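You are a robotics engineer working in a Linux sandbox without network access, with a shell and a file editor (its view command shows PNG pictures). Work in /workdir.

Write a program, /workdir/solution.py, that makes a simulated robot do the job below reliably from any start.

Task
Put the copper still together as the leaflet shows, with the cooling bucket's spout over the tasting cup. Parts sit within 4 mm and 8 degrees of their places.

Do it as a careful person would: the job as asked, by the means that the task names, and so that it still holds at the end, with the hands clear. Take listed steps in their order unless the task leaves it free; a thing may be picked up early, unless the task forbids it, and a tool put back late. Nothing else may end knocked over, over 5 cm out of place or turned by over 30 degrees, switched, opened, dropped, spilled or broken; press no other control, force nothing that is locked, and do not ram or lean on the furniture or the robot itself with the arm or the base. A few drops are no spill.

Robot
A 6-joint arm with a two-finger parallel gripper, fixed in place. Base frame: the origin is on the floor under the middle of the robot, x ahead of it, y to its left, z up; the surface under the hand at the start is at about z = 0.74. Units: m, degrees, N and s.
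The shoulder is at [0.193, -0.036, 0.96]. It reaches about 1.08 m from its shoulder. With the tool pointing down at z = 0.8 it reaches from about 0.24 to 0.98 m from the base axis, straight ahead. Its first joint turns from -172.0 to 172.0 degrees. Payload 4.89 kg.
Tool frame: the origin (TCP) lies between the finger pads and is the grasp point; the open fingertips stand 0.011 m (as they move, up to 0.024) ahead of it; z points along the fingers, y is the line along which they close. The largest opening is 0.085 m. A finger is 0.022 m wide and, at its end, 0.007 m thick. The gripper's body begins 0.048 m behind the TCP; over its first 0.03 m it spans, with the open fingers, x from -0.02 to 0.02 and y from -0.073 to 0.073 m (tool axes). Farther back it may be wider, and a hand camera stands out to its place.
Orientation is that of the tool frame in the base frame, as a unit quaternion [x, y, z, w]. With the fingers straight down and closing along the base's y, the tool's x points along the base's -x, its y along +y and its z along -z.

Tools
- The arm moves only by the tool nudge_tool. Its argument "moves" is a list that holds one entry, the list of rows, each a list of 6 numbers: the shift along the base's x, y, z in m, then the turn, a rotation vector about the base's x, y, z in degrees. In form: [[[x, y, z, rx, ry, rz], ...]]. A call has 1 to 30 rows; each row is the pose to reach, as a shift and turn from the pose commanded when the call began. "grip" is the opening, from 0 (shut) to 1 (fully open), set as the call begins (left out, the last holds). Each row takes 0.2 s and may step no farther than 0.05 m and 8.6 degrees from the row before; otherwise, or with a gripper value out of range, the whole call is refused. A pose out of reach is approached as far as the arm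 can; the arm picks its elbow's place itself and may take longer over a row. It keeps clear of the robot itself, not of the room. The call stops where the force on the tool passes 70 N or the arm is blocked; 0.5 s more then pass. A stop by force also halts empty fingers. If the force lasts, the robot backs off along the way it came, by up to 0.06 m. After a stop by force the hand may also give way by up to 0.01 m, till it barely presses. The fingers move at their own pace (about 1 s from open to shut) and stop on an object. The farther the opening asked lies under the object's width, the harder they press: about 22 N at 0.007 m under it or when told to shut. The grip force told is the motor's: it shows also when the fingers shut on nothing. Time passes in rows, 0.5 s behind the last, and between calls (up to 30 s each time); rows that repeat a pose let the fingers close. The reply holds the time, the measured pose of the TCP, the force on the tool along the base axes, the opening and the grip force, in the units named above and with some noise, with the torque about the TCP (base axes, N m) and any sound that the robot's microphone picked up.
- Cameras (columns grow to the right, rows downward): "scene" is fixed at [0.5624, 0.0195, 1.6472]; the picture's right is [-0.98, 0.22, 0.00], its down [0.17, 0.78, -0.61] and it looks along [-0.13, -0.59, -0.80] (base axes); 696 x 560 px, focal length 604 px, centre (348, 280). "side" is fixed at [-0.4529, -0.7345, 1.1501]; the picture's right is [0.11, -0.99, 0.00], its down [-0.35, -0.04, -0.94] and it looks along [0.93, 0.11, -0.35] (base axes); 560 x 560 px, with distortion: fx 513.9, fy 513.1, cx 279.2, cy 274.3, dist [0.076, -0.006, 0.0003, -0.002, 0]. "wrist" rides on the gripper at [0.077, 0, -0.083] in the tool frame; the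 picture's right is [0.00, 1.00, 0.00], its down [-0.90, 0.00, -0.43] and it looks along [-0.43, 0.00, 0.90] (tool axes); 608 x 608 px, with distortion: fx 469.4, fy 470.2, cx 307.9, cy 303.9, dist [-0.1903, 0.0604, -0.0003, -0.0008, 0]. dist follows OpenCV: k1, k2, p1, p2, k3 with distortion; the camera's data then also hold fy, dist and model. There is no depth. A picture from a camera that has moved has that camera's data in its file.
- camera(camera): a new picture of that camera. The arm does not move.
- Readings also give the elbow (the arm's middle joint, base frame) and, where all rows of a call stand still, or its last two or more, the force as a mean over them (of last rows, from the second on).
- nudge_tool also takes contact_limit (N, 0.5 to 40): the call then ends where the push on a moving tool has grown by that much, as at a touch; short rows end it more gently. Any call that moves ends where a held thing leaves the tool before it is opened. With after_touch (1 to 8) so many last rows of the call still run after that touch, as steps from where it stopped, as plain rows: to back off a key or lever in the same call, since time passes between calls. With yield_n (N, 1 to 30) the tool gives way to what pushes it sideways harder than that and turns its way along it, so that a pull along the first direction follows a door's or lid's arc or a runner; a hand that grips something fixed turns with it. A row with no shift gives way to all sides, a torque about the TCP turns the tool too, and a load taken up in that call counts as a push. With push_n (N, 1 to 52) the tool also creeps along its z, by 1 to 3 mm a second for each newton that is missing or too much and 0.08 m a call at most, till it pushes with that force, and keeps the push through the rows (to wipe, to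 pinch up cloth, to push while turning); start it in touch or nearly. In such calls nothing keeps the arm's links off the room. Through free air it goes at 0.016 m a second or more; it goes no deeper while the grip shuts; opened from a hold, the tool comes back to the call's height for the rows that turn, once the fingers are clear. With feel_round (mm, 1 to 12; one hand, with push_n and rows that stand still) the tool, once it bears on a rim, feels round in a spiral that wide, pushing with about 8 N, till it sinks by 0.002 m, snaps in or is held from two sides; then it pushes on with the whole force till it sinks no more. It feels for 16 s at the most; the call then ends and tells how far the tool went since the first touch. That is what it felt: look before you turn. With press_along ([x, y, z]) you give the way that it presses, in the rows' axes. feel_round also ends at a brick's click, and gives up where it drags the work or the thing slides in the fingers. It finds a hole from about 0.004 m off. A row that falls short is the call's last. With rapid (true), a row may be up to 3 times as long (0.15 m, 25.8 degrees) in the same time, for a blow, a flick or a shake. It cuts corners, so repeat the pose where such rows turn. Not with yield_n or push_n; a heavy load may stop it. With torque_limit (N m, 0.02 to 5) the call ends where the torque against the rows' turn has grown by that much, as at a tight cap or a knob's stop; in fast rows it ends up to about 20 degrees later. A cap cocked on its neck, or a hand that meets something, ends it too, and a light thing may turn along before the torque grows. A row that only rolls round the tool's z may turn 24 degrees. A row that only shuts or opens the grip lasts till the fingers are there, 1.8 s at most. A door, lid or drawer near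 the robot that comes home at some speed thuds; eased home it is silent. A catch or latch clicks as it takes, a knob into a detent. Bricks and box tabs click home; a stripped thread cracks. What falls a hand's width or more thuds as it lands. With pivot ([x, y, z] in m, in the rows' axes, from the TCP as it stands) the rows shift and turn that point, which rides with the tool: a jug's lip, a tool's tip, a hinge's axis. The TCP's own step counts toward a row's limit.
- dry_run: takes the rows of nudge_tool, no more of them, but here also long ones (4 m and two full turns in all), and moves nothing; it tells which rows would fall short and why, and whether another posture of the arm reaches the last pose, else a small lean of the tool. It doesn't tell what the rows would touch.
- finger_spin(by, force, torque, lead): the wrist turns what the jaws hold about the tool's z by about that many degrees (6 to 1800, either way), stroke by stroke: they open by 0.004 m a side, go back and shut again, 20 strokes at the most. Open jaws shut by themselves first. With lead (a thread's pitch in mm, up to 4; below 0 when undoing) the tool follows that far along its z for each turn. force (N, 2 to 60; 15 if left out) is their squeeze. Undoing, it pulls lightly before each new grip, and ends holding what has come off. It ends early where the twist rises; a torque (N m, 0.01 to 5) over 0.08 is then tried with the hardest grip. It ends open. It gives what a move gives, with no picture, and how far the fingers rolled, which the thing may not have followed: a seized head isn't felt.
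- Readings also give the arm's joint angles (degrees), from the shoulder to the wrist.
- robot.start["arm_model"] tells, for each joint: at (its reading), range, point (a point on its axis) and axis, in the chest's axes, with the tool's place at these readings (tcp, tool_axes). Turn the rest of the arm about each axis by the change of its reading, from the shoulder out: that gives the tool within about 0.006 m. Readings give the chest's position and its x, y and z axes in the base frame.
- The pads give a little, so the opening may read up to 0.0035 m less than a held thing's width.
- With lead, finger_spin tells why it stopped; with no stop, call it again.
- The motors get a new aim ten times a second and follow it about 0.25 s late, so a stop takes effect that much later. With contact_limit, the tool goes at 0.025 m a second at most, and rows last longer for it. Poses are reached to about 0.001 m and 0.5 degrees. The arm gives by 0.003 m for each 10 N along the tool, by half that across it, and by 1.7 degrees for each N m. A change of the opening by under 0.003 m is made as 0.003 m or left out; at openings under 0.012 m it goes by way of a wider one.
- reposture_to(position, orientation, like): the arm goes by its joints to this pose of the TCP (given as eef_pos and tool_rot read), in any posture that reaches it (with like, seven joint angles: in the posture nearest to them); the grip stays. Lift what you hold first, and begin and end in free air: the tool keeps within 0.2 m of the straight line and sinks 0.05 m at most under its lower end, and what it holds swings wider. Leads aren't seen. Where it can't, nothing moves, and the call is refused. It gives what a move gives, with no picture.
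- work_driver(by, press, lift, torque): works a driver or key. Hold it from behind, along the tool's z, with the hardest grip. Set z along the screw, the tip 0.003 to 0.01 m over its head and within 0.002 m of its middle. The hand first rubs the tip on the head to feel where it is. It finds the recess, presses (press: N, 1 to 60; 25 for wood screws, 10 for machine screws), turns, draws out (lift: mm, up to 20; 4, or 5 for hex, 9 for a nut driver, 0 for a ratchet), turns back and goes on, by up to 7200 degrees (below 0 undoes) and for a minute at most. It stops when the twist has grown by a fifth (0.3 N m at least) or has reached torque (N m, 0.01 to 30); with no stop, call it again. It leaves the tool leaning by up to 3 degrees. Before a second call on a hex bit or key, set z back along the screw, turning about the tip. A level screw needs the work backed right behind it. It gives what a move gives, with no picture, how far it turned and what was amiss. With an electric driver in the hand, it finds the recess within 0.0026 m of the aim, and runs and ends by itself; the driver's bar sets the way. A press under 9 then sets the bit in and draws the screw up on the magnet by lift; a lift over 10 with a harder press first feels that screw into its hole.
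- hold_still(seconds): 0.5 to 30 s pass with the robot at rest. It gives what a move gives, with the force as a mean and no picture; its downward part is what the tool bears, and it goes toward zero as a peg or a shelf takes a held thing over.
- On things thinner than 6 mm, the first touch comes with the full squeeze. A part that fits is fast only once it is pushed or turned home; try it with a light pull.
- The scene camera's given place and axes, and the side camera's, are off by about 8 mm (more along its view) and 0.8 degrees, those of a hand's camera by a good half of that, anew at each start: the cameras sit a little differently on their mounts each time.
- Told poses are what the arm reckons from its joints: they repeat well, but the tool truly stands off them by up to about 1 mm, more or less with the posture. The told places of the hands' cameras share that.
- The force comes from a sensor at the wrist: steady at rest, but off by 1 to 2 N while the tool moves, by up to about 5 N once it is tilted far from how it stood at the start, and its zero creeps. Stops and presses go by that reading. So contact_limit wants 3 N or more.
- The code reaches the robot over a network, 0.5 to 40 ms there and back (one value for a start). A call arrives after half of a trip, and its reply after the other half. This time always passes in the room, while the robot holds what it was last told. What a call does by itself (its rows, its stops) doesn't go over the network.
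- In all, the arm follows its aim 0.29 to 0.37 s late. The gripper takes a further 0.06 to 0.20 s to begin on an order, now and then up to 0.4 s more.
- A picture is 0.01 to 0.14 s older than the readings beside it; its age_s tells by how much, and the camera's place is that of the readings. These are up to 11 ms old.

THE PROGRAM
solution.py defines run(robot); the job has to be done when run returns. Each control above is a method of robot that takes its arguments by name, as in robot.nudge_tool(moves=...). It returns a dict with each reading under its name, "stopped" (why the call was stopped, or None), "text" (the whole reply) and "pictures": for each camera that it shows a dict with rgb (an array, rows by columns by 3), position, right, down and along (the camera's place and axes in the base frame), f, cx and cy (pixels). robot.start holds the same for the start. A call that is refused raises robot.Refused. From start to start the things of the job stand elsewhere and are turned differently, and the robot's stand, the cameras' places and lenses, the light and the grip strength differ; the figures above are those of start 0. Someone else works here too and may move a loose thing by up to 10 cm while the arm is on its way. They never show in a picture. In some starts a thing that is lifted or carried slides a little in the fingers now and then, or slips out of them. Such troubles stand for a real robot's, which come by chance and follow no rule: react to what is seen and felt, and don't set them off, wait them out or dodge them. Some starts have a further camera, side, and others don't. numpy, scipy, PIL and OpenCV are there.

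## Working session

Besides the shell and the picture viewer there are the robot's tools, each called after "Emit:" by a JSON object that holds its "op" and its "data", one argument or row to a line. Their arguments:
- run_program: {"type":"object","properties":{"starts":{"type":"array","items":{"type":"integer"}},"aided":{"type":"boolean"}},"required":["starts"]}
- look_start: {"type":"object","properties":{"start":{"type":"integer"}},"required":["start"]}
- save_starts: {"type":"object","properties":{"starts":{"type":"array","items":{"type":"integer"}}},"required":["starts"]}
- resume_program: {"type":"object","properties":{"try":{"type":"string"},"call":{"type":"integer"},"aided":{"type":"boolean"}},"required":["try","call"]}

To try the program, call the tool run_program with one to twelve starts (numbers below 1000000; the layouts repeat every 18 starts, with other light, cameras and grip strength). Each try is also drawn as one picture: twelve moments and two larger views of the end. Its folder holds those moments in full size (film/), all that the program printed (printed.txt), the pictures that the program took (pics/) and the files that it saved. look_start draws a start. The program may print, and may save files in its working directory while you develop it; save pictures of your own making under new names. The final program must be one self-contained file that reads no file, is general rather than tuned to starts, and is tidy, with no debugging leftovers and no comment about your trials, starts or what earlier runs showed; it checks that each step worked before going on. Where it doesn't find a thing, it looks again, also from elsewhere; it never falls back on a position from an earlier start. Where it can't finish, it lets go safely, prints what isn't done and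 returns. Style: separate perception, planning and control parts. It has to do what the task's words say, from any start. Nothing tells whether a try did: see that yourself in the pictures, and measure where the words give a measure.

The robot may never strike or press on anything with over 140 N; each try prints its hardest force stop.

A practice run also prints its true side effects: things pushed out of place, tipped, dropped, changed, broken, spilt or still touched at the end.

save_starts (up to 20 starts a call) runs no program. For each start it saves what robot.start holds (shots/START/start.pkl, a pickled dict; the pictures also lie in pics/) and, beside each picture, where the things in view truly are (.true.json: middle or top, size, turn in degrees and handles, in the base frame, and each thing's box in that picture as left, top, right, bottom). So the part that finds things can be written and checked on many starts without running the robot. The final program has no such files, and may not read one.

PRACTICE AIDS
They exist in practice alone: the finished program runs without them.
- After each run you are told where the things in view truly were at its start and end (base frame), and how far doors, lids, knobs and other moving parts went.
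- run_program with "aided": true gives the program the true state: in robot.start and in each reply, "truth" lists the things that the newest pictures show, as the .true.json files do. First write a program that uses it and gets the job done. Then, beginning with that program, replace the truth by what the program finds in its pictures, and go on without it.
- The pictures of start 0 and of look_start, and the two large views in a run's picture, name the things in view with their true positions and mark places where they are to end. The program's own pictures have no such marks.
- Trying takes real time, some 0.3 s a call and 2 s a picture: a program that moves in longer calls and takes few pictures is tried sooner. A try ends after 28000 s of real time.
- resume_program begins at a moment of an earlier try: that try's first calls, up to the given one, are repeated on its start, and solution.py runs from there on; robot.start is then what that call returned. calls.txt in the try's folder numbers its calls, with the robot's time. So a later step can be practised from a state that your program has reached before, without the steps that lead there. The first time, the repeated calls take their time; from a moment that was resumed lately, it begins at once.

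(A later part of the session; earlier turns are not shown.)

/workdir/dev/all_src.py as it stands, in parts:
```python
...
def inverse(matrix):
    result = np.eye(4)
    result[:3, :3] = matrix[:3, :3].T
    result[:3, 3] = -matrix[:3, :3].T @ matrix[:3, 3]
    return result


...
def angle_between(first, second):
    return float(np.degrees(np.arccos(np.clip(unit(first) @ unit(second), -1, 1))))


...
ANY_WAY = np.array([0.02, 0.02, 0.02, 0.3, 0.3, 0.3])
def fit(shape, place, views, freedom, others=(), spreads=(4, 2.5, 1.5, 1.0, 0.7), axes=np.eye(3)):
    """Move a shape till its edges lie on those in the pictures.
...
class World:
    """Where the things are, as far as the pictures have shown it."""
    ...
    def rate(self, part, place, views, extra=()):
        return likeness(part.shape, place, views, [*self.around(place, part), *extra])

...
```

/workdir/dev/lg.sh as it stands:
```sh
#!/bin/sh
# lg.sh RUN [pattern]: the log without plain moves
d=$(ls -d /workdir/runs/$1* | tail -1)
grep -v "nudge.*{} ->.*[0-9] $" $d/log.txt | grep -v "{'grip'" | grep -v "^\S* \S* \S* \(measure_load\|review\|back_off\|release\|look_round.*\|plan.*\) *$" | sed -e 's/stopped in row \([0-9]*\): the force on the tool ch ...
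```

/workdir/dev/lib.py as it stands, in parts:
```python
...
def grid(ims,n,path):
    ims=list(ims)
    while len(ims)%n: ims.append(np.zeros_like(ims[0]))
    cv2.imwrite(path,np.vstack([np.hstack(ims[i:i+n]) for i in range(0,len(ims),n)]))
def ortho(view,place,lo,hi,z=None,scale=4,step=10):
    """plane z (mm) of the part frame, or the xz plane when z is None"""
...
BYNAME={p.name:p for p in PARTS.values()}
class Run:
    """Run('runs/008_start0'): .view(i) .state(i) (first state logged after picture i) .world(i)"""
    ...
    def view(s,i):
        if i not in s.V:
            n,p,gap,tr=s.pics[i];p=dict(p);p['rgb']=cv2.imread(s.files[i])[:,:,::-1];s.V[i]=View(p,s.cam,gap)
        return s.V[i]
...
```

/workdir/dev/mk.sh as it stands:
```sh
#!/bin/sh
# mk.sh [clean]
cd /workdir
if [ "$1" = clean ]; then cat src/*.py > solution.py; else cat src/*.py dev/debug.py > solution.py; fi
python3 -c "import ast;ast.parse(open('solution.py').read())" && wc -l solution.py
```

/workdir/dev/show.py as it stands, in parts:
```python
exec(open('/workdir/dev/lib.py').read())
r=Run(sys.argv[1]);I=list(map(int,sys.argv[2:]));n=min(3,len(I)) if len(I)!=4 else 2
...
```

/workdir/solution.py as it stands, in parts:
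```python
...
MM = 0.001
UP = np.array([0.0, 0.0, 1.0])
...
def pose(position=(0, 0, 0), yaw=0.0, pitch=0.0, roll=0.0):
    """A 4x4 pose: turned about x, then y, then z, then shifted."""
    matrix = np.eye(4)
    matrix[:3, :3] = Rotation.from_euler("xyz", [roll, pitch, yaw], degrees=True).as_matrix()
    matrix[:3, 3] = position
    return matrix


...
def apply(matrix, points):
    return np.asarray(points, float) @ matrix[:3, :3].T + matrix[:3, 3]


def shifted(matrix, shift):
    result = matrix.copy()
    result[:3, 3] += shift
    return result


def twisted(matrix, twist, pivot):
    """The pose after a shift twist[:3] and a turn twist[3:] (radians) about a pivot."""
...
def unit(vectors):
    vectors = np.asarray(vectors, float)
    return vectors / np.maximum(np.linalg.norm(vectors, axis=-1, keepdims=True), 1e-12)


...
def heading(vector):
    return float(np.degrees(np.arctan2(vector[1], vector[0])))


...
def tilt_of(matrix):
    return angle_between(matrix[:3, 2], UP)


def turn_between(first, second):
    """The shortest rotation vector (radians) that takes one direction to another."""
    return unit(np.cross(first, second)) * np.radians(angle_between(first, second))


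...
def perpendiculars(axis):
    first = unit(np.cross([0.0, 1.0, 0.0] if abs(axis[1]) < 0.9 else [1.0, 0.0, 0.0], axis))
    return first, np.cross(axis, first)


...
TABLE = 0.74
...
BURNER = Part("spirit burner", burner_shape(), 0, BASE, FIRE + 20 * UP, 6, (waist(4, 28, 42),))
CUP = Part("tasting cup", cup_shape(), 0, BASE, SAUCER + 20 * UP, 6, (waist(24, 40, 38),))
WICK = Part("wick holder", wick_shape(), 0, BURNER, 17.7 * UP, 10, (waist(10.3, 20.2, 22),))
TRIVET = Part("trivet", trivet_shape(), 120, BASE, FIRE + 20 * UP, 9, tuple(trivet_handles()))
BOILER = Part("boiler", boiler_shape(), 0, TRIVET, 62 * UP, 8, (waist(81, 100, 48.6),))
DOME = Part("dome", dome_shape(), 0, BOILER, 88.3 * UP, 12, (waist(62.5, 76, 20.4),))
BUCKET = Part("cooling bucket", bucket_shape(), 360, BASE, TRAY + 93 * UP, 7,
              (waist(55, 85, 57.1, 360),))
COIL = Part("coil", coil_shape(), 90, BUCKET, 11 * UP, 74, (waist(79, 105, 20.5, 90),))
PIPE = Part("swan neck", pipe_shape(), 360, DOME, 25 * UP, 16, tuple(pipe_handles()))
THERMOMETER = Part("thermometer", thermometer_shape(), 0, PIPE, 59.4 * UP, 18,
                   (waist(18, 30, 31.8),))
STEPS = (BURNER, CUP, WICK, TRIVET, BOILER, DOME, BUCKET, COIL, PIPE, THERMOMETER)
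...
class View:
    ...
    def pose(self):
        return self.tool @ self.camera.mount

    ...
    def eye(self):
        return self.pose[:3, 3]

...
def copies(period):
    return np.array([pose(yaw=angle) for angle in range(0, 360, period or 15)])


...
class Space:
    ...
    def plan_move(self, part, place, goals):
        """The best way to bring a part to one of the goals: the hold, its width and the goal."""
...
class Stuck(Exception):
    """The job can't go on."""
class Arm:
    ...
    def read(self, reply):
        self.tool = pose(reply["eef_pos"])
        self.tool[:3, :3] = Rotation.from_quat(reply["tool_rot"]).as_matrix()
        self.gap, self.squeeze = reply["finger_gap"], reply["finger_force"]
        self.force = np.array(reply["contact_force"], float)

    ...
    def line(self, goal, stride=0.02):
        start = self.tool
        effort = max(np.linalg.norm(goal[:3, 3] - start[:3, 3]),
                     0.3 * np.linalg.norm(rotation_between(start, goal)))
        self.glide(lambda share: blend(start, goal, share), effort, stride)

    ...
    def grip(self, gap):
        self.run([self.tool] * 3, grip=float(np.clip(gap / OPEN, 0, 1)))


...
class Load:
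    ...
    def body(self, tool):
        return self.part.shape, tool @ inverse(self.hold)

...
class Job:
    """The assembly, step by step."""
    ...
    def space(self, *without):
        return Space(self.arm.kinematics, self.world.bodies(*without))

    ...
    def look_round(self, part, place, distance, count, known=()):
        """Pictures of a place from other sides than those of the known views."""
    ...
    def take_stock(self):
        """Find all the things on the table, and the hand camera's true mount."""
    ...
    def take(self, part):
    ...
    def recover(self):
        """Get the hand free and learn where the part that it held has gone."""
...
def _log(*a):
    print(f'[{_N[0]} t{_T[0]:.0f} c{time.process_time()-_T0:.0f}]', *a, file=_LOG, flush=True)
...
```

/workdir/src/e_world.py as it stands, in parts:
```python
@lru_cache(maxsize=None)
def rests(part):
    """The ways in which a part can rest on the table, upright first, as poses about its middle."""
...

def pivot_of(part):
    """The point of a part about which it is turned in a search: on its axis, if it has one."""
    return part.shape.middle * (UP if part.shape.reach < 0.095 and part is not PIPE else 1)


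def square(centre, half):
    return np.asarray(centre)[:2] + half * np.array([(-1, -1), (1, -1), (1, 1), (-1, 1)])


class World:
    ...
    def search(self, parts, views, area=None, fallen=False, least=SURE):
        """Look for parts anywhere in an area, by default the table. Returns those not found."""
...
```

View /workdir/dev/o.png

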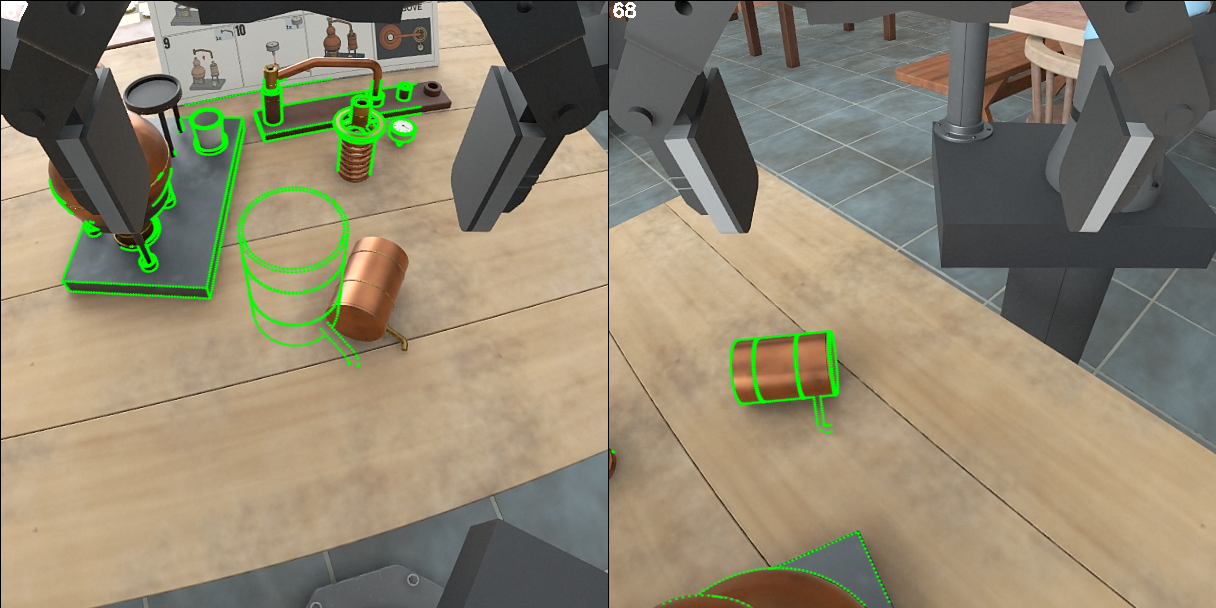

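```bash
cd /workdir && python3 - <<'EOF'
s=open('/workdir/src/e_world.py').read()
a=s.index('@lru_cache(maxsize=None)\ndef rests');b=s.index('def pivot_of')
s='''def steadiness(shape, down, angle):
    """How much a shape's centre rises, at the least, as it is tipped from resting on one side."""
    points = shape.cloud - shape.skin[:, :3].mean(axis=0)
    first, second = perpendiculars(down)
    tipped = unit([down + np.tan(np.radians(angle)) * (x * first + y * second)
                   for x, y, _ in map(direction, range(0, 360, 15))])
    return (points @ tipped.T).max(axis=0).min() - (points @ down).max()


@lru_cache(maxsize=None)
def rests(part):
    """The ways in which a part can rest on the table, upright first, as poses about its middle."""
    shape = part.shape
    faces = ConvexHull(shape.cloud - shape.skin[:, :3].mean(axis=0)).equations
    found = [-UP]
    for down in faces[np.argsort(-faces[:, 3]), :3]:
        alike = np.array([pose(yaw=angle)[:3, :3] @ down for angle in range(0, 360, part.period or 10)])
        if (np.max(alike @ np.array(found).T) < np.cos(np.radians(25))
                and steadiness(shape, down, 8) > -0.1 * MM):
            found.append(down)
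    poses = []
    for down in found:
        turn = pose(roll=180) if down[2] > 0.999 else twisted(
            np.eye(4), np.r_[0, 0, 0, turn_between(down, -UP)], np.zeros(3))
        middle = apply(turn, pivot_of(part))
        poses.append(shifted(turn, (-middle[0], -middle[1], -apply(turn, shape.cloud)[:, 2].min())))
    return poses


'''+s[b:]
open('/workdir/src/e_world.py','w').write(s)
exec(open('/workdir/dev/lib.py').read())
for p in STEPS:
    t=time.time();print(p.name,[(round(tilt_of(r)),round(heading(-r[2,:3])),round(steadiness(p.shape,-r[2,:3],15)/MM,1)) for r in rests(p)],round(time.time()-t,1))
EOF
cat > dev/dropcollect.py <<'EOF'

def _collect(self):
    self.take_stock(); w, arm = self.world, self.arm; rec = []
    order = [THERMOMETER, WICK, PIPE, CUP, DOME, COIL, BURNER, BUCKET, TRIVET, BOILER]
    for part in order:
        try:
            for _ in range(3):
                try:
                    if part not in w.poses or tilt_of(w.poses[part]) > 10: raise Stuck('not upright')
                    self.take(part); break
                except Mishap as m:
                    self.recover()
            if self.load is None: continue
            try: arm.line(shifted(arm.tool, 0.065 * UP))
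            except Mishap: pass
            load = self.load; self.load = None
            last = load.body(arm.tool)[1]; last = shifted(last, (TABLE - last[2, 3]) * UP)
            arm.grip(load.width + 0.008); arm.line(shifted(arm.tool, 0.06 * UP))
            w.poses[part] = last; n0 = len(_PICS)
            far = self.look_round(part, last, 0.4, 3)
            del w.poses[part]; known = {p.name: m.copy() for p, m in w.poses.items()}
            w.search([part], far, square(apply(last, part.shape.middle), 0.2), fallen=True, least=0.3)
            t = _TRUTH[part]; c = np.array(t['centre'])
            if c[2] > 0.7:
                at = pose(c - part.shape.middle); had = w.poses.get(part)
                if had is None: w.poses[part] = at
                self.look_round(part, at, 0.17 + 1.5 * part.shape.reach, 3)
                if had is None: del w.poses[part]
            rec.append((part.name, n0, len(_PICS), last, known, dict(_TRUTH[part])))
        except (Stuck, Mishap) as e:
            _log('skip', part.name, e)
    pickle.dump(rec, open('drops.pkl', 'wb'))
Job.run = _collect
def _plan(self, part):
    w = self.world
    plan = self.space(part).plan_move(part, w.poses[part], w.poses[part] @ copies(part.period))
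    if plan is None: raise Stuck('no way')
    return plan[:2]
Job.plan = _plan
EOF
dev/mk.sh && cat dev/dropcollect.py >> solution.py
```

```text
spirit burner [(0, -180, np.float64(4.6)), (180, -90, np.float64(5.0)), (90, -174, np.float64(0.0))] 0.4
tasting cup [(0, -180, np.float64(3.1)), (85, -33, np.float64(0.2)), (180, -90, np.float64(4.0))] 0.5
wick holder [(0, -180, np.float64(0.8)), (90, -26, np.float64(0.0)), (135, -16, np.float64(0.1)), (62, 48, np.float64(-0.1)), (180, -90, np.float64(0.1))] 0.2
trivet [(0, -180, np.float64(5.5)), (180, -90, np.float64(11.3)), (71, 30, np.float64(3.1))] 0.2
boiler [(0, -180, np.float64(8.3)), (121, -36, np.float64(0.1)), (180, -90, np.float64(4.4)), (62, 108, np.float64(-0.7))] 4.6
dome [(0, -180, np.float64(3.7)), (116, 163, np.float64(0.2)), (80, 164, np.float64(0.1)), (180, -90, np.float64(1.2))] 0.7
cooling bucket [(0, -180, np.float64(5.1)), (90, -27, np.float64(0.9)), (90, -153, np.float64(0.9)), (90, 83, np.float64(-0.2)), (180, -90, np.float64(4.8))] 0.2
coil [(0, -180, np.float64(2.5)), (83, -180, np.float64(0.1)), (83, -64, np.float64(0.3)), (83, 64, np.float64(0.3)), (180, -90, np.float64(1.0))] 0.1
swan neck [(0, -180, np.float64(-16.0)), (90, 89, np.float64(4.2)), (90, -89, np.float64(4.2))] 0.1
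thermometer [(0, -180, np.float64(-0.3)), (180, -90, np.float64(3.5)), (51, 165, np.float64(0.0)), (90, -158, np.float64(-0.0))] 0.3
1877 solution.py
```

Emit:
{"op": "run_program", "data": {
  "starts": [4,5,6,7,8,9],
  "aided": true
}}

```text
start 4: the program ran to its end; ended at 1045 s after 390 calls; force stops 0; side effects: st neck was dropped, not set down; st coil was dropped, not set down; st dome was dropped, not set down; picture: runs/012_start4/film.png
truly, at the start (base frame, m): still base middle [0.607, -0.113, 0.79], turned 8.0 degrees; spirit burner middle [0.546, 0.053, 0.754], turned -55.0 degrees; wick holder middle [0.624, -0.598, 0.754], turned -65.0 degrees; tasting cup middle [0.644, -0.541, 0.76], turned 117.0 degrees; iron trivet middle [0.835, -0.125, 0.775], turned -81.0 degrees; copper boiler middle [0.894, 0.034, 0.79], turned -123.0 degrees; copper dome middle [0.9, 0.209, 0.778], turned 50.0 degrees; cooling bucket middle [0.684, -0.407, 0.782], turned 165.0 degrees; copper coil middle [0.525, -0.318, 0.792], turned -12.0 degrees; swan neck pipe middle [0.784, -0.415, 0.792], turned -89.0 degrees; thermometer middle [0.694, -0.32, 0.755], turned 70.0 degrees
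truly, at the end (base frame, m): still base middle [0.607, -0.113, 0.79], turned 8.0 degrees; spirit burner middle [0.546, 0.064, 0.754], turned -50.0 degrees; wick holder middle [0.61, -0.596, 0.752], turned -77.0 degrees; tasting cup middle [0.724, -0.44, 0.757], turned -28.0 degrees; iron trivet middle [0.845, -0.093, 0.776], turned -58.0 degrees; copper boiler middle [0.897, 0.011, 0.79], turned -126.0 degrees; copper dome middle [0.894, 0.225, 0.778], turned 36.0 degrees; cooling bucket middle [0.647, -0.499, 0.785], turned 160.0 degrees; copper coil middle [0.566, -0.277, 0.767], turned -41.0 degrees; swan neck pipe middle [0.785, -0.415, 0.792], turned -89.0 degrees; thermometer middle [0.694, -0.319, 0.755], turned 73.0 degrees; bottle cap piece middle [1.19, 0.04, 0.743], turned 0.0 degrees; bottle cap piece middle [1.23, 0.0, 0.743], turned 0.0 degrees; bottle cap piece middle [1.27, 0.04, 0.743], turned 0.0 degrees; bottle cap piece middle [1.27, -0.04, 0.743], turned 0.0 degrees; bottle cap piece middle [1.23, -0.16, 0.743], turned 0.0 degrees
truly, parts that move: fourth cream game bead slides from 0 (shut) to 228 (open) mm: 0 at the start, 0 to 0 on the way, 0 at the end; fourth red game bead slides from 0 (shut) to 228 (open) mm: 0 at the start, 0 to 0 on the way, 0 at the end; third cream game bead slides from 0 (shut) to 228 (open) mm: 0 at the start, 0 to 0 on the way, 0 at the end

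start 5: the program ran to its end; ended at 1107 s after 400 calls; force stops 0; side effects: st burner was dropped, not set down; st dome was dropped, not set down; st coil was dropped, not set down; st neck was dropped, not set down; picture: runs/012_start5/film.png
truly, at the start (base frame, m): still base middle [0.607, -0.003, 0.79], turned -168.0 degrees; spirit burner middle [0.701, 0.174, 0.754], turned -99.0 degrees; wick holder middle [0.828, -0.091, 0.754], turned -13.0 degrees; tasting cup middle [0.649, -0.159, 0.76], turned 100.0 degrees; iron trivet middle [0.6, 0.277, 0.775], turned -85.0 degrees; copper boiler middle [0.8, 0.288, 0.79], turned -107.0 degrees; copper dome middle [0.636, 0.5, 0.778], turned 16.0 degrees; cooling bucket middle [0.546, -0.197, 0.782], turned -146.0 degrees; copper coil middle [0.557, -0.345, 0.792], turned -171.0 degrees; swan neck pipe middle [0.785, -0.23, 0.792], turned -82.0 degrees; thermometer middle [0.684, -0.477, 0.755], turned -22.0 degrees
truly, at the end (base frame, m): still base middle [0.607, -0.003, 0.79], turned -168.0 degrees; spirit burner middle [0.736, 0.157, 0.754], turned -123.0 degrees; wick holder middle [0.835, 0.056, 0.752], turned -15.0 degrees; tasting cup middle [0.678, -0.184, 0.76], turned 93.0 degrees; iron trivet middle [0.668, 0.125, 0.787], turned 94.0 degrees; copper boiler middle [0.827, 0.265, 0.79], turned -110.0 degrees; copper dome middle [0.556, 0.562, 0.766], turned 75.0 degrees; cooling bucket middle [0.55, -0.335, 0.762], turned 28.0 degrees; copper coil middle [0.682, -0.501, 0.766], turned -69.0 degrees; swan neck pipe middle [0.786, -0.23, 0.792], turned -83.0 degrees; thermometer middle [0.632, -0.531, 0.755], turned -66.0 degrees; bottle cap piece middle [1.19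, 0.24, 0.743], turned 0.0 degrees; bottle cap piece middle [1.19, 0.16, 0.743], turned 0.0 degrees; bottle cap piece middle [1.23, 0.2, 0.743], turned 0.0 degrees

start 6: the program ran to its end; ended at 1015 s after 396 calls; force stops 0; side effects: none; picture: runs/012_start6/film.png
truly, at the start (base frame, m): still base middle [0.6, -0.386, 0.79], turned -37.0 degrees; spirit burner middle [0.696, -0.229, 0.754], turned 48.0 degrees; wick holder middle [0.406, -0.917, 0.754], turned 127.0 degrees; tasting cup middle [0.354, -0.444, 0.76], turned 34.0 degrees; iron trivet middle [0.813, -0.324, 0.775], turned -163.0 degrees; copper boiler middle [0.952, -0.515, 0.79], turned 144.0 degrees; copper dome middle [0.872, -0.111, 0.778], turned 27.0 degrees; cooling bucket middle [0.503, -0.534, 0.782], turned 95.0 degrees; copper coil middle [0.342, -0.71, 0.792], turned -111.0 degrees; swan neck pipe middle [0.565, -0.643, 0.792], turned -141.0 degrees; thermometer middle [0.265, -0.742, 0.755], turned 148.0 degrees; pipe stand middle [0.529, -0.672, 0.769], turned -141.0 degrees
truly, at the end (base frame, m):

start 7: the program ran to its end; ended at 1110 s after 408 calls; force stops 0; side effects: none; picture: runs/012_start7/film.png
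truly, at the start (base frame, m): still base middle [0.463, -0.281, 0.79], turned -167.0 degrees; spirit burner middle [0.866, -0.196, 0.754], turned 133.0 degrees; wick holder middle [0.294, -0.816, 0.754], turned -115.0 degrees; tasting cup middle [0.315, -0.601, 0.76], turned 152.0 degrees; iron trivet middle [0.684, -0.162, 0.775], turned -134.0 degrees; copper boiler middle [0.77, -0.447, 0.79], turned -16.0 degrees; copper dome middle [0.647, 0.02, 0.778], turned 67.0 degrees; cooling bucket middle [0.398, -0.531, 0.782], turned -100.0 degrees; copper coil middle [0.23, -0.526, 0.792], turned -115.0 degrees; swan neck pipe middle [0.501, -0.595, 0.792], turned -140.0 degrees; thermometer middle [0.299, -0.497, 0.755], turned 135.0 degrees
truly, at the end (base frame, m): still base middle [0.463, -0.281, 0.79], turned -167.0 degrees; spirit burner middle [0.845, -0.248, 0.754], turned 141.0 degrees; wick holder middle [0.291, -0.816, 0.752], turned -103.0 degrees; tasting cup middle [0.418, -0.594, 0.757], turned 103.0 degrees; iron trivet middle [0.622, -0.309, 0.786], turned 74.0 degrees; copper boiler middle [0.84, -0.343, 0.787], turned -44.0 degrees; copper dome middle [0.732, 0.001, 0.769], turned 74.0 degrees; cooling bucket middle [0.462, -0.454, 0.762], turned 120.0 degrees; copper coil middle [0.302, -0.553, 0.767], turned -78.0 degrees; swan neck pipe middle [0.503, -0.595, 0.792], turned -140.0 degrees; thermometer middle [0.269, -0.495, 0.755], turned 120.0 degrees; bottle cap piece middle [1.082, -0.601, 0.743], turned -45.0 degrees
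truly, parts that move: fifth red game bead slides from 0 (shut) to 228 (open) mm: 0 at the start, 0 to 0 on the way, 0 at the end; sixth red game bead slides from 0 (shut) to 228 (open) mm: 0 at the start, 0 to 0 on the way, 0 at the end; fourth cream game bead slides from 0 (shut) to 228 (open) mm: 0 at the start, 0 to 0 on the way, 0 at the end; fourth red game bead slides from 0 (shut) to 228 (open) mm: 0 at the start, 0 to 0 on the way, 0 at the end

start 8: the program ran to its end; ended at 840 s after 313 calls; force stops 0; side effects: st coil on the floor; picture: runs/012_start8/film.png
truly, at the start (base frame, m): still base middle [0.786, -0.03, 0.79], turned -5.0 degrees; spirit burner middle [0.916, 0.399, 0.754], turned -60.0 degrees; wick holder middle [0.739, -0.27, 0.754], turned -32.0 degrees; tasting cup middle [0.758, -0.352, 0.76], turned -71.0 degrees; iron trivet middle [0.69, 0.223, 0.775], turned -155.0 degrees; copper boiler middle [0.986, 0.223, 0.79], turned 136.0 degrees; copper dome middle [0.834, 0.372, 0.778], turned 11.0 degrees; cooling bucket middle [0.879, -0.539, 0.782], turned -28.0 degrees; copper coil middle [0.835, -0.302, 0.792], turned -6.0 degrees; swan neck pipe middle [0.931, -0.257, 0.792], turned -94.0 degrees; thermometer middle [0.771, -0.462, 0.755], turned 30.0 degrees
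truly, at the end (base frame, m): still base middle [0.786, -0.03, 0.79], turned -5.0 degrees; spirit burner middle [0.885, 0.452, 0.754], turned -43.0 degrees; wick holder middle [0.739, -0.27, 0.754], turned -32.0 degrees; tasting cup middle [0.736, -0.496, 0.76], turned -66.0 degrees; iron trivet middle [0.657, 0.072, 0.785], turned 153.0 degrees; copper boiler middle [0.966, 0.254, 0.79], turned 139.0 degrees; copper dome middle [0.823, 0.261, 0.766], turned -10.0 degrees; cooling bucket middle [0.959, -0.463, 0.786], turned -42.0 degrees; copper coil middle [0.72, -0.738, 0.027], turned -126.0 degrees; swan neck pipe middle [0.999, -0.266, 0.756], turned -107.0 degrees; thermometer middle [0.69, -0.423, 0.756], turned 73.0 degrees
truly, parts that move: sixth cream game bead slides from 0 (shut) to 228 (open) mm: 0 at the start, 0 to 0 on the way, 0 at the end; fifth cream game bead slides from 0 (shut) to 228 (open) mm: 0 at the start, 0 to 0 on the way, 0 at the end; fifth red game bead slides from 0 (shut) to 228 (open) mm: 0 at the start, 0 to 0 on the way, 0 at the end

start 9: the program ran to its end; ended at 1108 s after 399 calls; force stops 0; side effects: none; picture: runs/012_start9/film.png
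truly, at the start (base frame, m): still base middle [0.602, 0.245, 0.79], turned -155.0 degrees; spirit burner middle [0.757, 0.602, 0.754], turned 4.0 degrees; wick holder middle [0.733, -0.191, 0.766], turned 79.0 degrees; tasting cup middle [0.615, 0.011, 0.76], turned 80.0 degrees; iron trivet middle [0.54, 0.478, 0.775], turned -36.0 degrees; copper boiler middle [0.876, 0.361, 0.79], turned 73.0 degrees; copper dome middle [0.714, 0.468, 0.778], turned 143.0 degrees; cooling bucket middle [0.511, 0.001, 0.782], turned -68.0 degrees; copper coil middle [0.552, -0.213, 0.792], turned 98.0 degrees; swan neck pipe middle [0.729, -0.056, 0.792], turned -100.0 degrees; thermometer middle [0.808, 0.127, 0.755], turned 78.0 degrees; pipe stand middle [0.722, -0.101, 0.769], turned -100.0 degrees
truly, at the end (base frame, m): still base middle [0.602, 0.245, 0.79], turned -155.0 degrees; spirit burner middle [0.716, 0.651, 0.754], turned 22.0 degrees; wick holder middle [0.759, -0.194, 0.752], turned 139.0 degrees; tasting cup middle [0.608, -0.085, 0.757], turned 143.0 degrees; iron trivet middle [0.425, 0.639, 0.775], turned 86.0 degrees; copper boiler middle [0.884, 0.488, 0.787], turned -66.0 degrees; copper dome middle [0.704, 0.552, 0.769], turned 176.0 degrees; cooling bucket middle [0.624, 0.048, 0.785], turned -68.0 degrees; copper coil middle [0.596, -0.186, 0.767], turned 118.0 degrees; swan neck pipe middle [0.731, -0.056, 0.793], turned -99.0 degrees; thermometer middle [0.755, 0.137, 0.755], turned 78.0 degrees; bottle cap piece middle [1.19, 0.44, 0.743], turned 0.0 degrees
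truly, parts that move: sixth cream game bead slides from 0 (shut) to 228 (open) mm: 0 at the start, 0 to 0 on the way, 0 at the end; sixth red game bead slides from 0 (shut) to 228 (open) mm: 0 at the start, 0 to 0 on the way, 0 at the end; fifth cream game bead slides from 0 (shut) to 228 (open) mm: 0 at the start, 0 to 0 on the way, 0 at the end; fifth red game bead slides from 0 (shut) to 228 (open) mm: 0 at the start, 0 to 0 on the way, 0 at the end
```

```bash
cd /workdir; cat > dev/d1.py <<'EOF'
exec(open('/workdir/dev/lib.py').read())
for k in range(4,10):
    r=Run(f'012_start{k}');D=pickle.load(open(r.d+'/drops.pkl','rb'))
    L=[l for l in open(r.d+'/log.txt') if 'skip' in l]
    print(k,[l.split('skip')[1].strip()[:60] for l in L])
    for name,n0,n1,last,known,t in D:
        p=BYNAME[name];st=[x for x in r.states if x[1]==n1][-1];pl=st[3].get(name)
        w=World();w.poses={BYNAME[n]:m for n,m in known.items()}
        pk=[x for x in r.states if x[2]=='pick_out' and x[1]<=n1][-1]
        nxt=[x for x in r.states if x[1]>=n1 and name in x[3]]
        pl=nxt[0][3][name] if nxt else None
        V=[r.view(i) for i in range(n0,n1)]
        print('  ',name[:8],n1-n0,'moved',int(1000*np.linalg.norm(np.array(t['centre'][:2])-apply(last,p.shape.middle)[:2])),'tilt',t['tilt'],t['foot_top_z'],'| est',None if pl is None else f"{tilt_of(pl):.0f} d{1000*np.linalg.norm(apply(pl,p.shape.middle)-t['centre']):.0f} far {w.rate(p,pl,V[:3]) or 0:.2f} near {w.rate(p,pl,V[3:]) or 0:.2f}")
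EOF
python3 dev/d1.py
```

```text
4 []
   thermome 6 moved 0 tilt 0 [0.74, 0.77] | est 0 d0 far 0.79 near 0.69
   wick hol 6 moved 14 tilt 62 [0.731, 0.772] | est 62 d1 far 0.74 near 0.68
   swan nec 6 moved 1 tilt 0 [0.752, 0.833] | est 0 d1 far 0.88 near 0.90
   tasting  6 moved 128 tilt 86 [0.734, 0.78] | est 85 d1 far 0.77 near 0.76
   dome 6 moved 16 tilt 0 [0.74, 0.816] | est 0 d0 far 0.88 near 0.77
   coil 6 moved 57 tilt 84 [0.721, 0.812] | est 83 d2 far 0.76 near 0.68
   spirit b 6 moved 10 tilt 0 [0.74, 0.768] | est 180 d0 far 0.84 near 0.66
   cooling  6 moved 100 tilt 90 [0.735, 0.834] | est 90 d26 far 0.77 near 0.69
   trivet 6 moved 33 tilt 71 [0.702, 0.851] | est 71 d8 far 0.84 near 0.84
   boiler 6 moved 32 tilt 0 [0.74, 0.84] | est 0 d1 far 0.89 near 0.87
5 []
   thermome 6 moved 76 tilt 180 [0.74, 0.77] | est 180 d1 far 0.84 near 0.74
   wick hol 6 moved 145 tilt 62 [0.731, 0.772] | est 62 d1 far 0.78 near 0.63
   swan nec 6 moved 0 tilt 0 [0.752, 0.833] | est 0 d1 far 0.94 near 0.95
   tasting  6 moved 38 tilt 0 [0.74, 0.78] | est 0 d1 far 0.66 near 0.73
   dome 6 moved 100 tilt 116 [0.713, 0.819] | est 116 d1 far 0.88 near 0.60
   coil 6 moved 91 tilt 84 [0.73, 0.804] | est 83 d1 far 0.80 near 0.63
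   spirit b 6 moved 6 tilt 0 [0.74, 0.768] | est 180 d1 far 0.82 near 0.64
   cooling  6 moved 136 tilt 90 [0.716, 0.808] | est 90 d1 far 0.88 near 0.84
   trivet 6 moved 172 tilt 163 [0.738, 0.836] | est 164 d0 far 0.79 near 0.88
   boiler 6 moved 36 tilt 0 [0.74, 0.84] | est 0 d1 far 0.95 near 0.93
6 []
   thermome 6 moved 0 tilt 0 [0.74, 0.77] | est 0 d1 far 0.85 near 0.72
   wick hol 6 moved 24 tilt 90 [0.737, 0.765] | est 90 d0 far 0.72 near 0.64
   swan nec 6 moved 0 tilt 0 [0.752, 0.833] | est 0 d2 far 0.94 near 0.90
   tasting  6 moved 0 tilt 0 [0.844, 0.884] | est 180 d128 far 0.78 near 0.84
   dome 6 moved 0 tilt 0 [0.74, 0.816] | est 80 d51 far 0.77 near 0.75
   coil 6 moved 1 tilt 0 [0.74, 0.845] | est 83 d36 far 0.80 near 0.77
   spirit b 6 moved 0 tilt 0 [0.74, 0.768] | est 180 d52 far 0.84 near 0.66
   cooling  6 moved 0 tilt 0 [0.74, 0.825] | est 90 d120 far 0.78 near 0.81
   trivet 6 moved 7 tilt 0 [0.74, 0.81] | est 71 d27 far 0.89 near 0.87
   boiler 6 moved 2 tilt 0 [0.74, 0.84] | est 121 d137 far 0.59 near 0.53
7 []
   thermome 6 moved 35 tilt 180 [0.74, 0.77] | est 180 d1 far 0.60 near 0.61
   wick hol 6 moved 4 tilt 62 [0.732, 0.772] | est 62 d1 far 0.76 near 0.67
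   swan nec 6 moved 0 tilt 0 [0.752, 0.833] | est 0 d2 far 0.84 near 0.88
   tasting  6 moved 102 tilt 86 [0.732, 0.781] | est 85 d1 far 0.76 near 0.81
   dome 6 moved 87 tilt 80 [0.727, 0.812] | est 80 d1 far 0.76 near 0.70
   coil 6 moved 76 tilt 84 [0.726, 0.807] | est 83 d1 far 0.75 near 0.65
   spirit b 6 moved 57 tilt 0 [0.74, 0.768] | est 180 d1 far 0.76 near 0.62
   cooling  6 moved 98 tilt 90 [0.716, 0.808] | est 90 d1 far 0.77 near 0.69
   trivet 6 moved 159 tilt 163 [0.738, 0.834] | est 170 d4 far 0.42 near 0.36
   boiler 6 moved 124 tilt 121 [0.698, 0.876] | est 121 d0 far 0.82 near 0.70
8 ['thermometer not upright', 'swan neck not upright']
   tasting  6 moved 145 tilt 0 [0.74, 0.78] | est 0 d1 far 0.66 near 0.80
   dome 6 moved 111 tilt 116 [0.719, 0.813] | est 116 d1 far 0.84 near 0.64
   coil 3 moved 451 tilt 84 [-0.014, 0.067] | est 2 d889 far 0.00 near 0.00
   spirit b 6 moved 61 tilt 0 [0.74, 0.768] | est 180 d1 far 0.86 near 0.66
   cooling  6 moved 111 tilt 88 [0.736, 0.836] | est 90 d2 far 0.71 near 0.62
   trivet 6 moved 156 tilt 165 [0.735, 0.836] | est 166 d7 far 0.75 near 0.76
   boiler 6 moved 37 tilt 0 [0.74, 0.84] | est 0 d1 far 0.87 near 0.83
9 []
   thermome 6 moved 52 tilt 180 [0.74, 0.77] | est 180 d1 far 0.78 near 0.68
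   wick hol 6 moved 26 tilt 62 [0.732, 0.772] | est 62 d1 far 0.66 near 0.59
   swan nec 6 moved 1 tilt 6 [0.751, 0.834] | est 0 d4 far 0.75 near 0.68
   tasting  6 moved 97 tilt 85 [0.734, 0.781] | est 85 d1 far 0.81 near 0.73
   dome 6 moved 84 tilt 81 [0.723, 0.815] | est 80 d0 far 0.65 near 0.57
   coil 6 moved 51 tilt 84 [0.724, 0.81] | est 83 d1 far 0.73 near 0.67
   spirit b 6 moved 62 tilt 0 [0.74, 0.768] | est 180 d1 far 0.73 near 0.68
   cooling  6 moved 122 tilt 90 [0.74, 0.83] | est 90 d1 far 0.69 near 0.72
   trivet 6 moved 194 tilt 180 [0.74, 0.81] | est 180 d7 far 0.66 near 0.68
   boiler 6 moved 126 tilt 121 [0.7, 0.874] | est 121 d1 far 0.79 near 0.61
```

```bash
cd /workdir && python3 -c "
import cv2
a=cv2.imread('runs/012_start6/film.png');b=cv2.imread('runs/012_start8/film.png');c=cv2.imread('runs/012_start7/film.png')
import numpy as np
cv2.imwrite('dev/o.png',np.vstack([a[600:],b[600:],c[600:]]))"; grep -n "skip\|raised" runs/012_start8/log.txt | cut -c1-200; python3 - <<'EOF'
exec(open('/workdir/dev/lib.py').read())
r=Run('012_start6');print([(i,len(p[3] or [])) for i,p in enumerate(r.pics)][38:60])
EOF
```

```text
102:[59 t172 c50] take raised Mishap("the thermometer wasn't there")
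104:[59 t172 c50] skip thermometer not upright
120:[66 t204 c59] take raised Mishap('something has been moved')
137:[73 t235 c68] take raised Mishap('something has been moved')
154:[80 t265 c78] take raised Mishap('something has been moved')
170:[90 t290 c79] take raised Mishap('stopped in row 5: the held thing left the tool; the commanded pose is now the measured one')
186:[98 t310 c82] skip swan neck not upright
[(38, 13), (39, 13), (40, 13), (41, 13), (42, 13), (43, 13), (44, 13), (45, 13), (46, 13), (47, 13), (48, 12), (49, 12), (50, 12), (51, 0), (52, 0), (53, 0), (54, 0), (55, 0), (56, 0), (57, 0), (58, 0), (59, 0)]
```

View /workdir/dev/o.png

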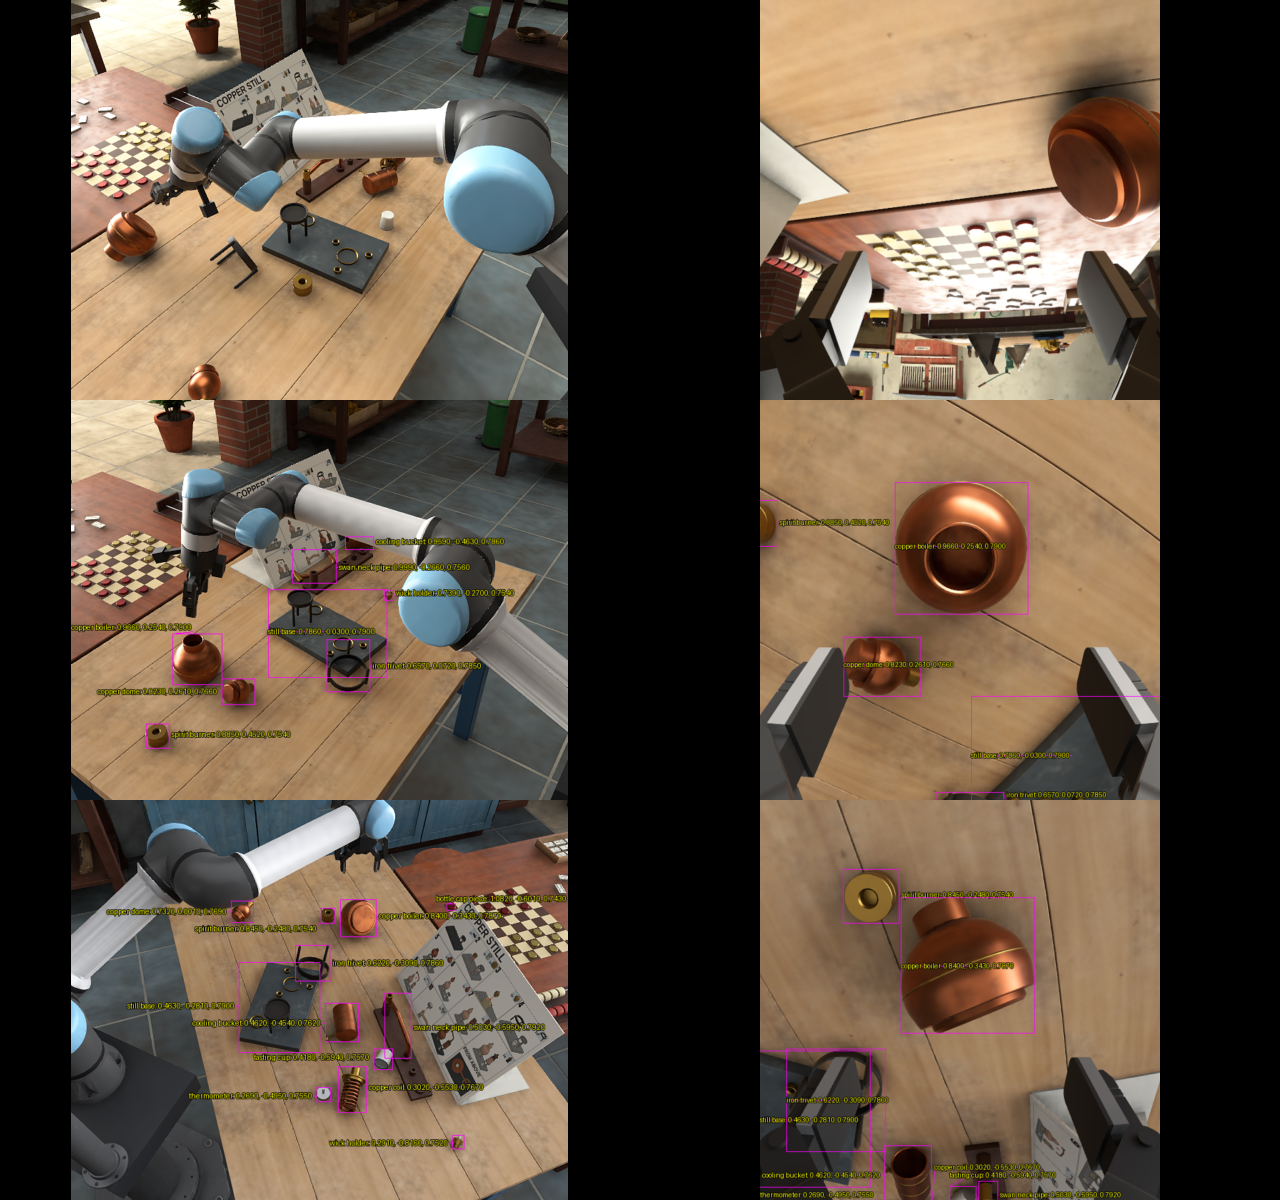

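```bash
cd /workdir && dev/lg.sh 012_start8 | sed -n '/take thermometer/,/take tasting/p' | grep -v "   cam\|nudge" | cut -c1-180 | head -50; python3 - <<'EOF'
exec(open('/workdir/dev/lib.py').read())
ims=[]
for k,name,lo,hi in ((7,'boiler',(-65,-10),(65,110)),(9,'boiler',(-65,-10),(65,110)),(7,'dome',(-65,-10),(65,110)),(9,'coil',(-65,-10),(65,110))):
    r=Run(f'012_start{k}');D=pickle.load(open(r.d+'/drops.pkl','rb'));d=[x for x in D if x[0]==name][0];p=BYNAME[name]
    pl=[x for x in r.states if x[1]>=d[2] and name in x[3]][0][3][name]
    V=[r.view(i) for i in range(d[1],d[2])];pl=fit(p.shape,pl,V,ANY_WAY)
    v=min(V,key=lambda v:abs(angle_between(v.eye-pl[:3,3],pl[:3,2])-90))
    e=apply(inverse(pl),v.eye);q=pl@pose(yaw=heading(e)+90);print(np.round(e,3))
    ims.append(ortho(v,q,lo,hi,scale=4))
grid(ims,2,'/workdir/dev/o.png')
EOF
```

```text
[45 t130 c43] take thermometer
[48 t144 c45] follow thermometer  => True 0.87 thermome (770.1,-461.8,740.0 y0.0 t0.0) err[-0.9, 0.2, 0.1] truth(y30.0 t0 z[0.74, 0.77])
[51 t149 c45] follow thermometer  => False 0.22 thermome (770.1,-461.8,740.0 y0.0 t0.0) err[83.1, -39.8, 0.1] truth(y56.0 t79 z[0.731, 0.78])
[52 t152 c45] find thermometer 
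[59 t172 c46] pick_out thermometer    => 0.14 (695.3,-421.5,740.0 y0.0 t0.0)
[59 t172 c50] pick_out thermometer    => 0.43 (675.2,-418.4,755.9 y73.1 t90.0)
[59 t172 c50] find thermometer  => thermome (675.2,-418.4,755.9 y73.1 t90.0) err[1.6, -2.3, -0.1] truth(y73.0 t90 z[0.734, 0.778])
[59 t172 c50] take raised Mishap("the thermometer wasn't there")
[59 t172 c50] recover 
[59 t172 c50] skip thermometer not upright
[59 t172 c50] take wick holder
[61 t188 c55] follow thermometer  => False 0.06 thermome (675.2,-418.4,755.9 y73.1 t90.0) err[1.6, -2.3, -0.1] truth(y73.0 t90 z[0.734, 0.778])
[61 t188 c55] find thermometer 
[66 t204 c56] pick_out thermometer    => 0.18 (689.0,-427.5,740.0 y0.0 t0.0)
[66 t204 c59] pick_out thermometer    => 0.52 (675.2,-418.3,755.9 y72.4 t90.0)
[66 t204 c59] find thermometer  => thermome (675.2,-418.3,755.9 y72.4 t90.0) err[1.7, -2.4, -0.1] truth(y73.0 t90 z[0.734, 0.778])
[66 t204 c59] take raised Mishap('something has been moved')
[66 t204 c59] recover 
[66 t204 c59] take wick holder
[68 t218 c64] follow thermometer  => False 0.14 thermome (675.2,-418.3,755.9 y72.4 t90.0) err[1.7, -2.4, -0.1] truth(y73.0 t90 z[0.734, 0.778])
[68 t218 c64] find thermometer 
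[73 t235 c65] pick_out thermometer    => 0.15 (688.2,-428.9,740.0 y0.0 t0.0)
[73 t235 c68] pick_out thermometer    => 0.52 (675.0,-418.6,755.9 y72.7 t90.0)
[73 t235 c68] find thermometer  => thermome (675.0,-418.6,755.9 y72.7 t90.0) err[1.4, -2.6, -0.1] truth(y73.0 t90 z[0.734, 0.778])
[73 t235 c68] take raised Mishap('something has been moved')
[73 t235 c68] recover 
[73 t235 c68] take wick holder
[75 t249 c73] follow thermometer  => False 0.13 thermome (675.0,-418.6,755.9 y72.7 t90.0) err[1.4, -2.6, -0.1] truth(y73.0 t90 z[0.734, 0.778])
[75 t249 c73] find thermometer 
[80 t265 c75] pick_out thermometer    => 0.25 (757.4,-353.0,740.0 y0.0 t0.0)
[80 t265 c78] pick_out thermometer    => 0.53 (675.1,-418.2,755.9 y72.1 t90.0)
[80 t265 c78] find thermometer  => thermome (675.1,-418.2,755.9 y72.1 t90.0) err[1.6, -2.4, -0.1] truth(y73.0 t90 z[0.734, 0.778])
[80 t265 c78] take raised Mishap('something has been moved')
[80 t265 c78] recover 
[80 t265 c78] take swan neck
[82 t276 c79] follow swan neck  => True 0.87 swan nec (935.3,-185.3,752.0 y-94.0 t0.0) err[-0.7, 0.8, 0.0] truth(y-94.0 t0 z[0.752, 0.833])
[85 t281 c79] follow swan neck  => True 0.87 swan nec (935.5,-185.1,752.0 y-94.2 t0.0) err[-0.5, 1.0, 0.0] truth(y-94.0 t0 z[0.752, 0.833])
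[90 t290 c79] take raised Mishap('stopped in row 5: the held thing left the tool; the commanded pose is now the measured one')
[90 t290 c79] recover 
[92 t294 c79] find swan neck  
[98 t310 c80] pick_out swan neck    => 0.07 (908.6,-282.4,752.0 y-31.0 t0.0)
[98 t310 c82] pick_out swan neck    => 0.69 (1060.7,-211.5,748.6 y-109.2 t90.0)
[98 t310 c82] find swan neck   => swan nec (1060.7,-211.5,748.6 y-109.2 t90.0) err[0.5, 0.9, -7.4] truth(y-107.0 t108 z[0.73, 0.782])
[98 t310 c82] skip swan neck not upright
[98 t310 c82] take tasting cup
[-0.263  0.035  0.009]
[-0.018  0.259  0.048]
[ 0.168 -0.166 -0.011]
[-0.202  0.148 -0.003]
```

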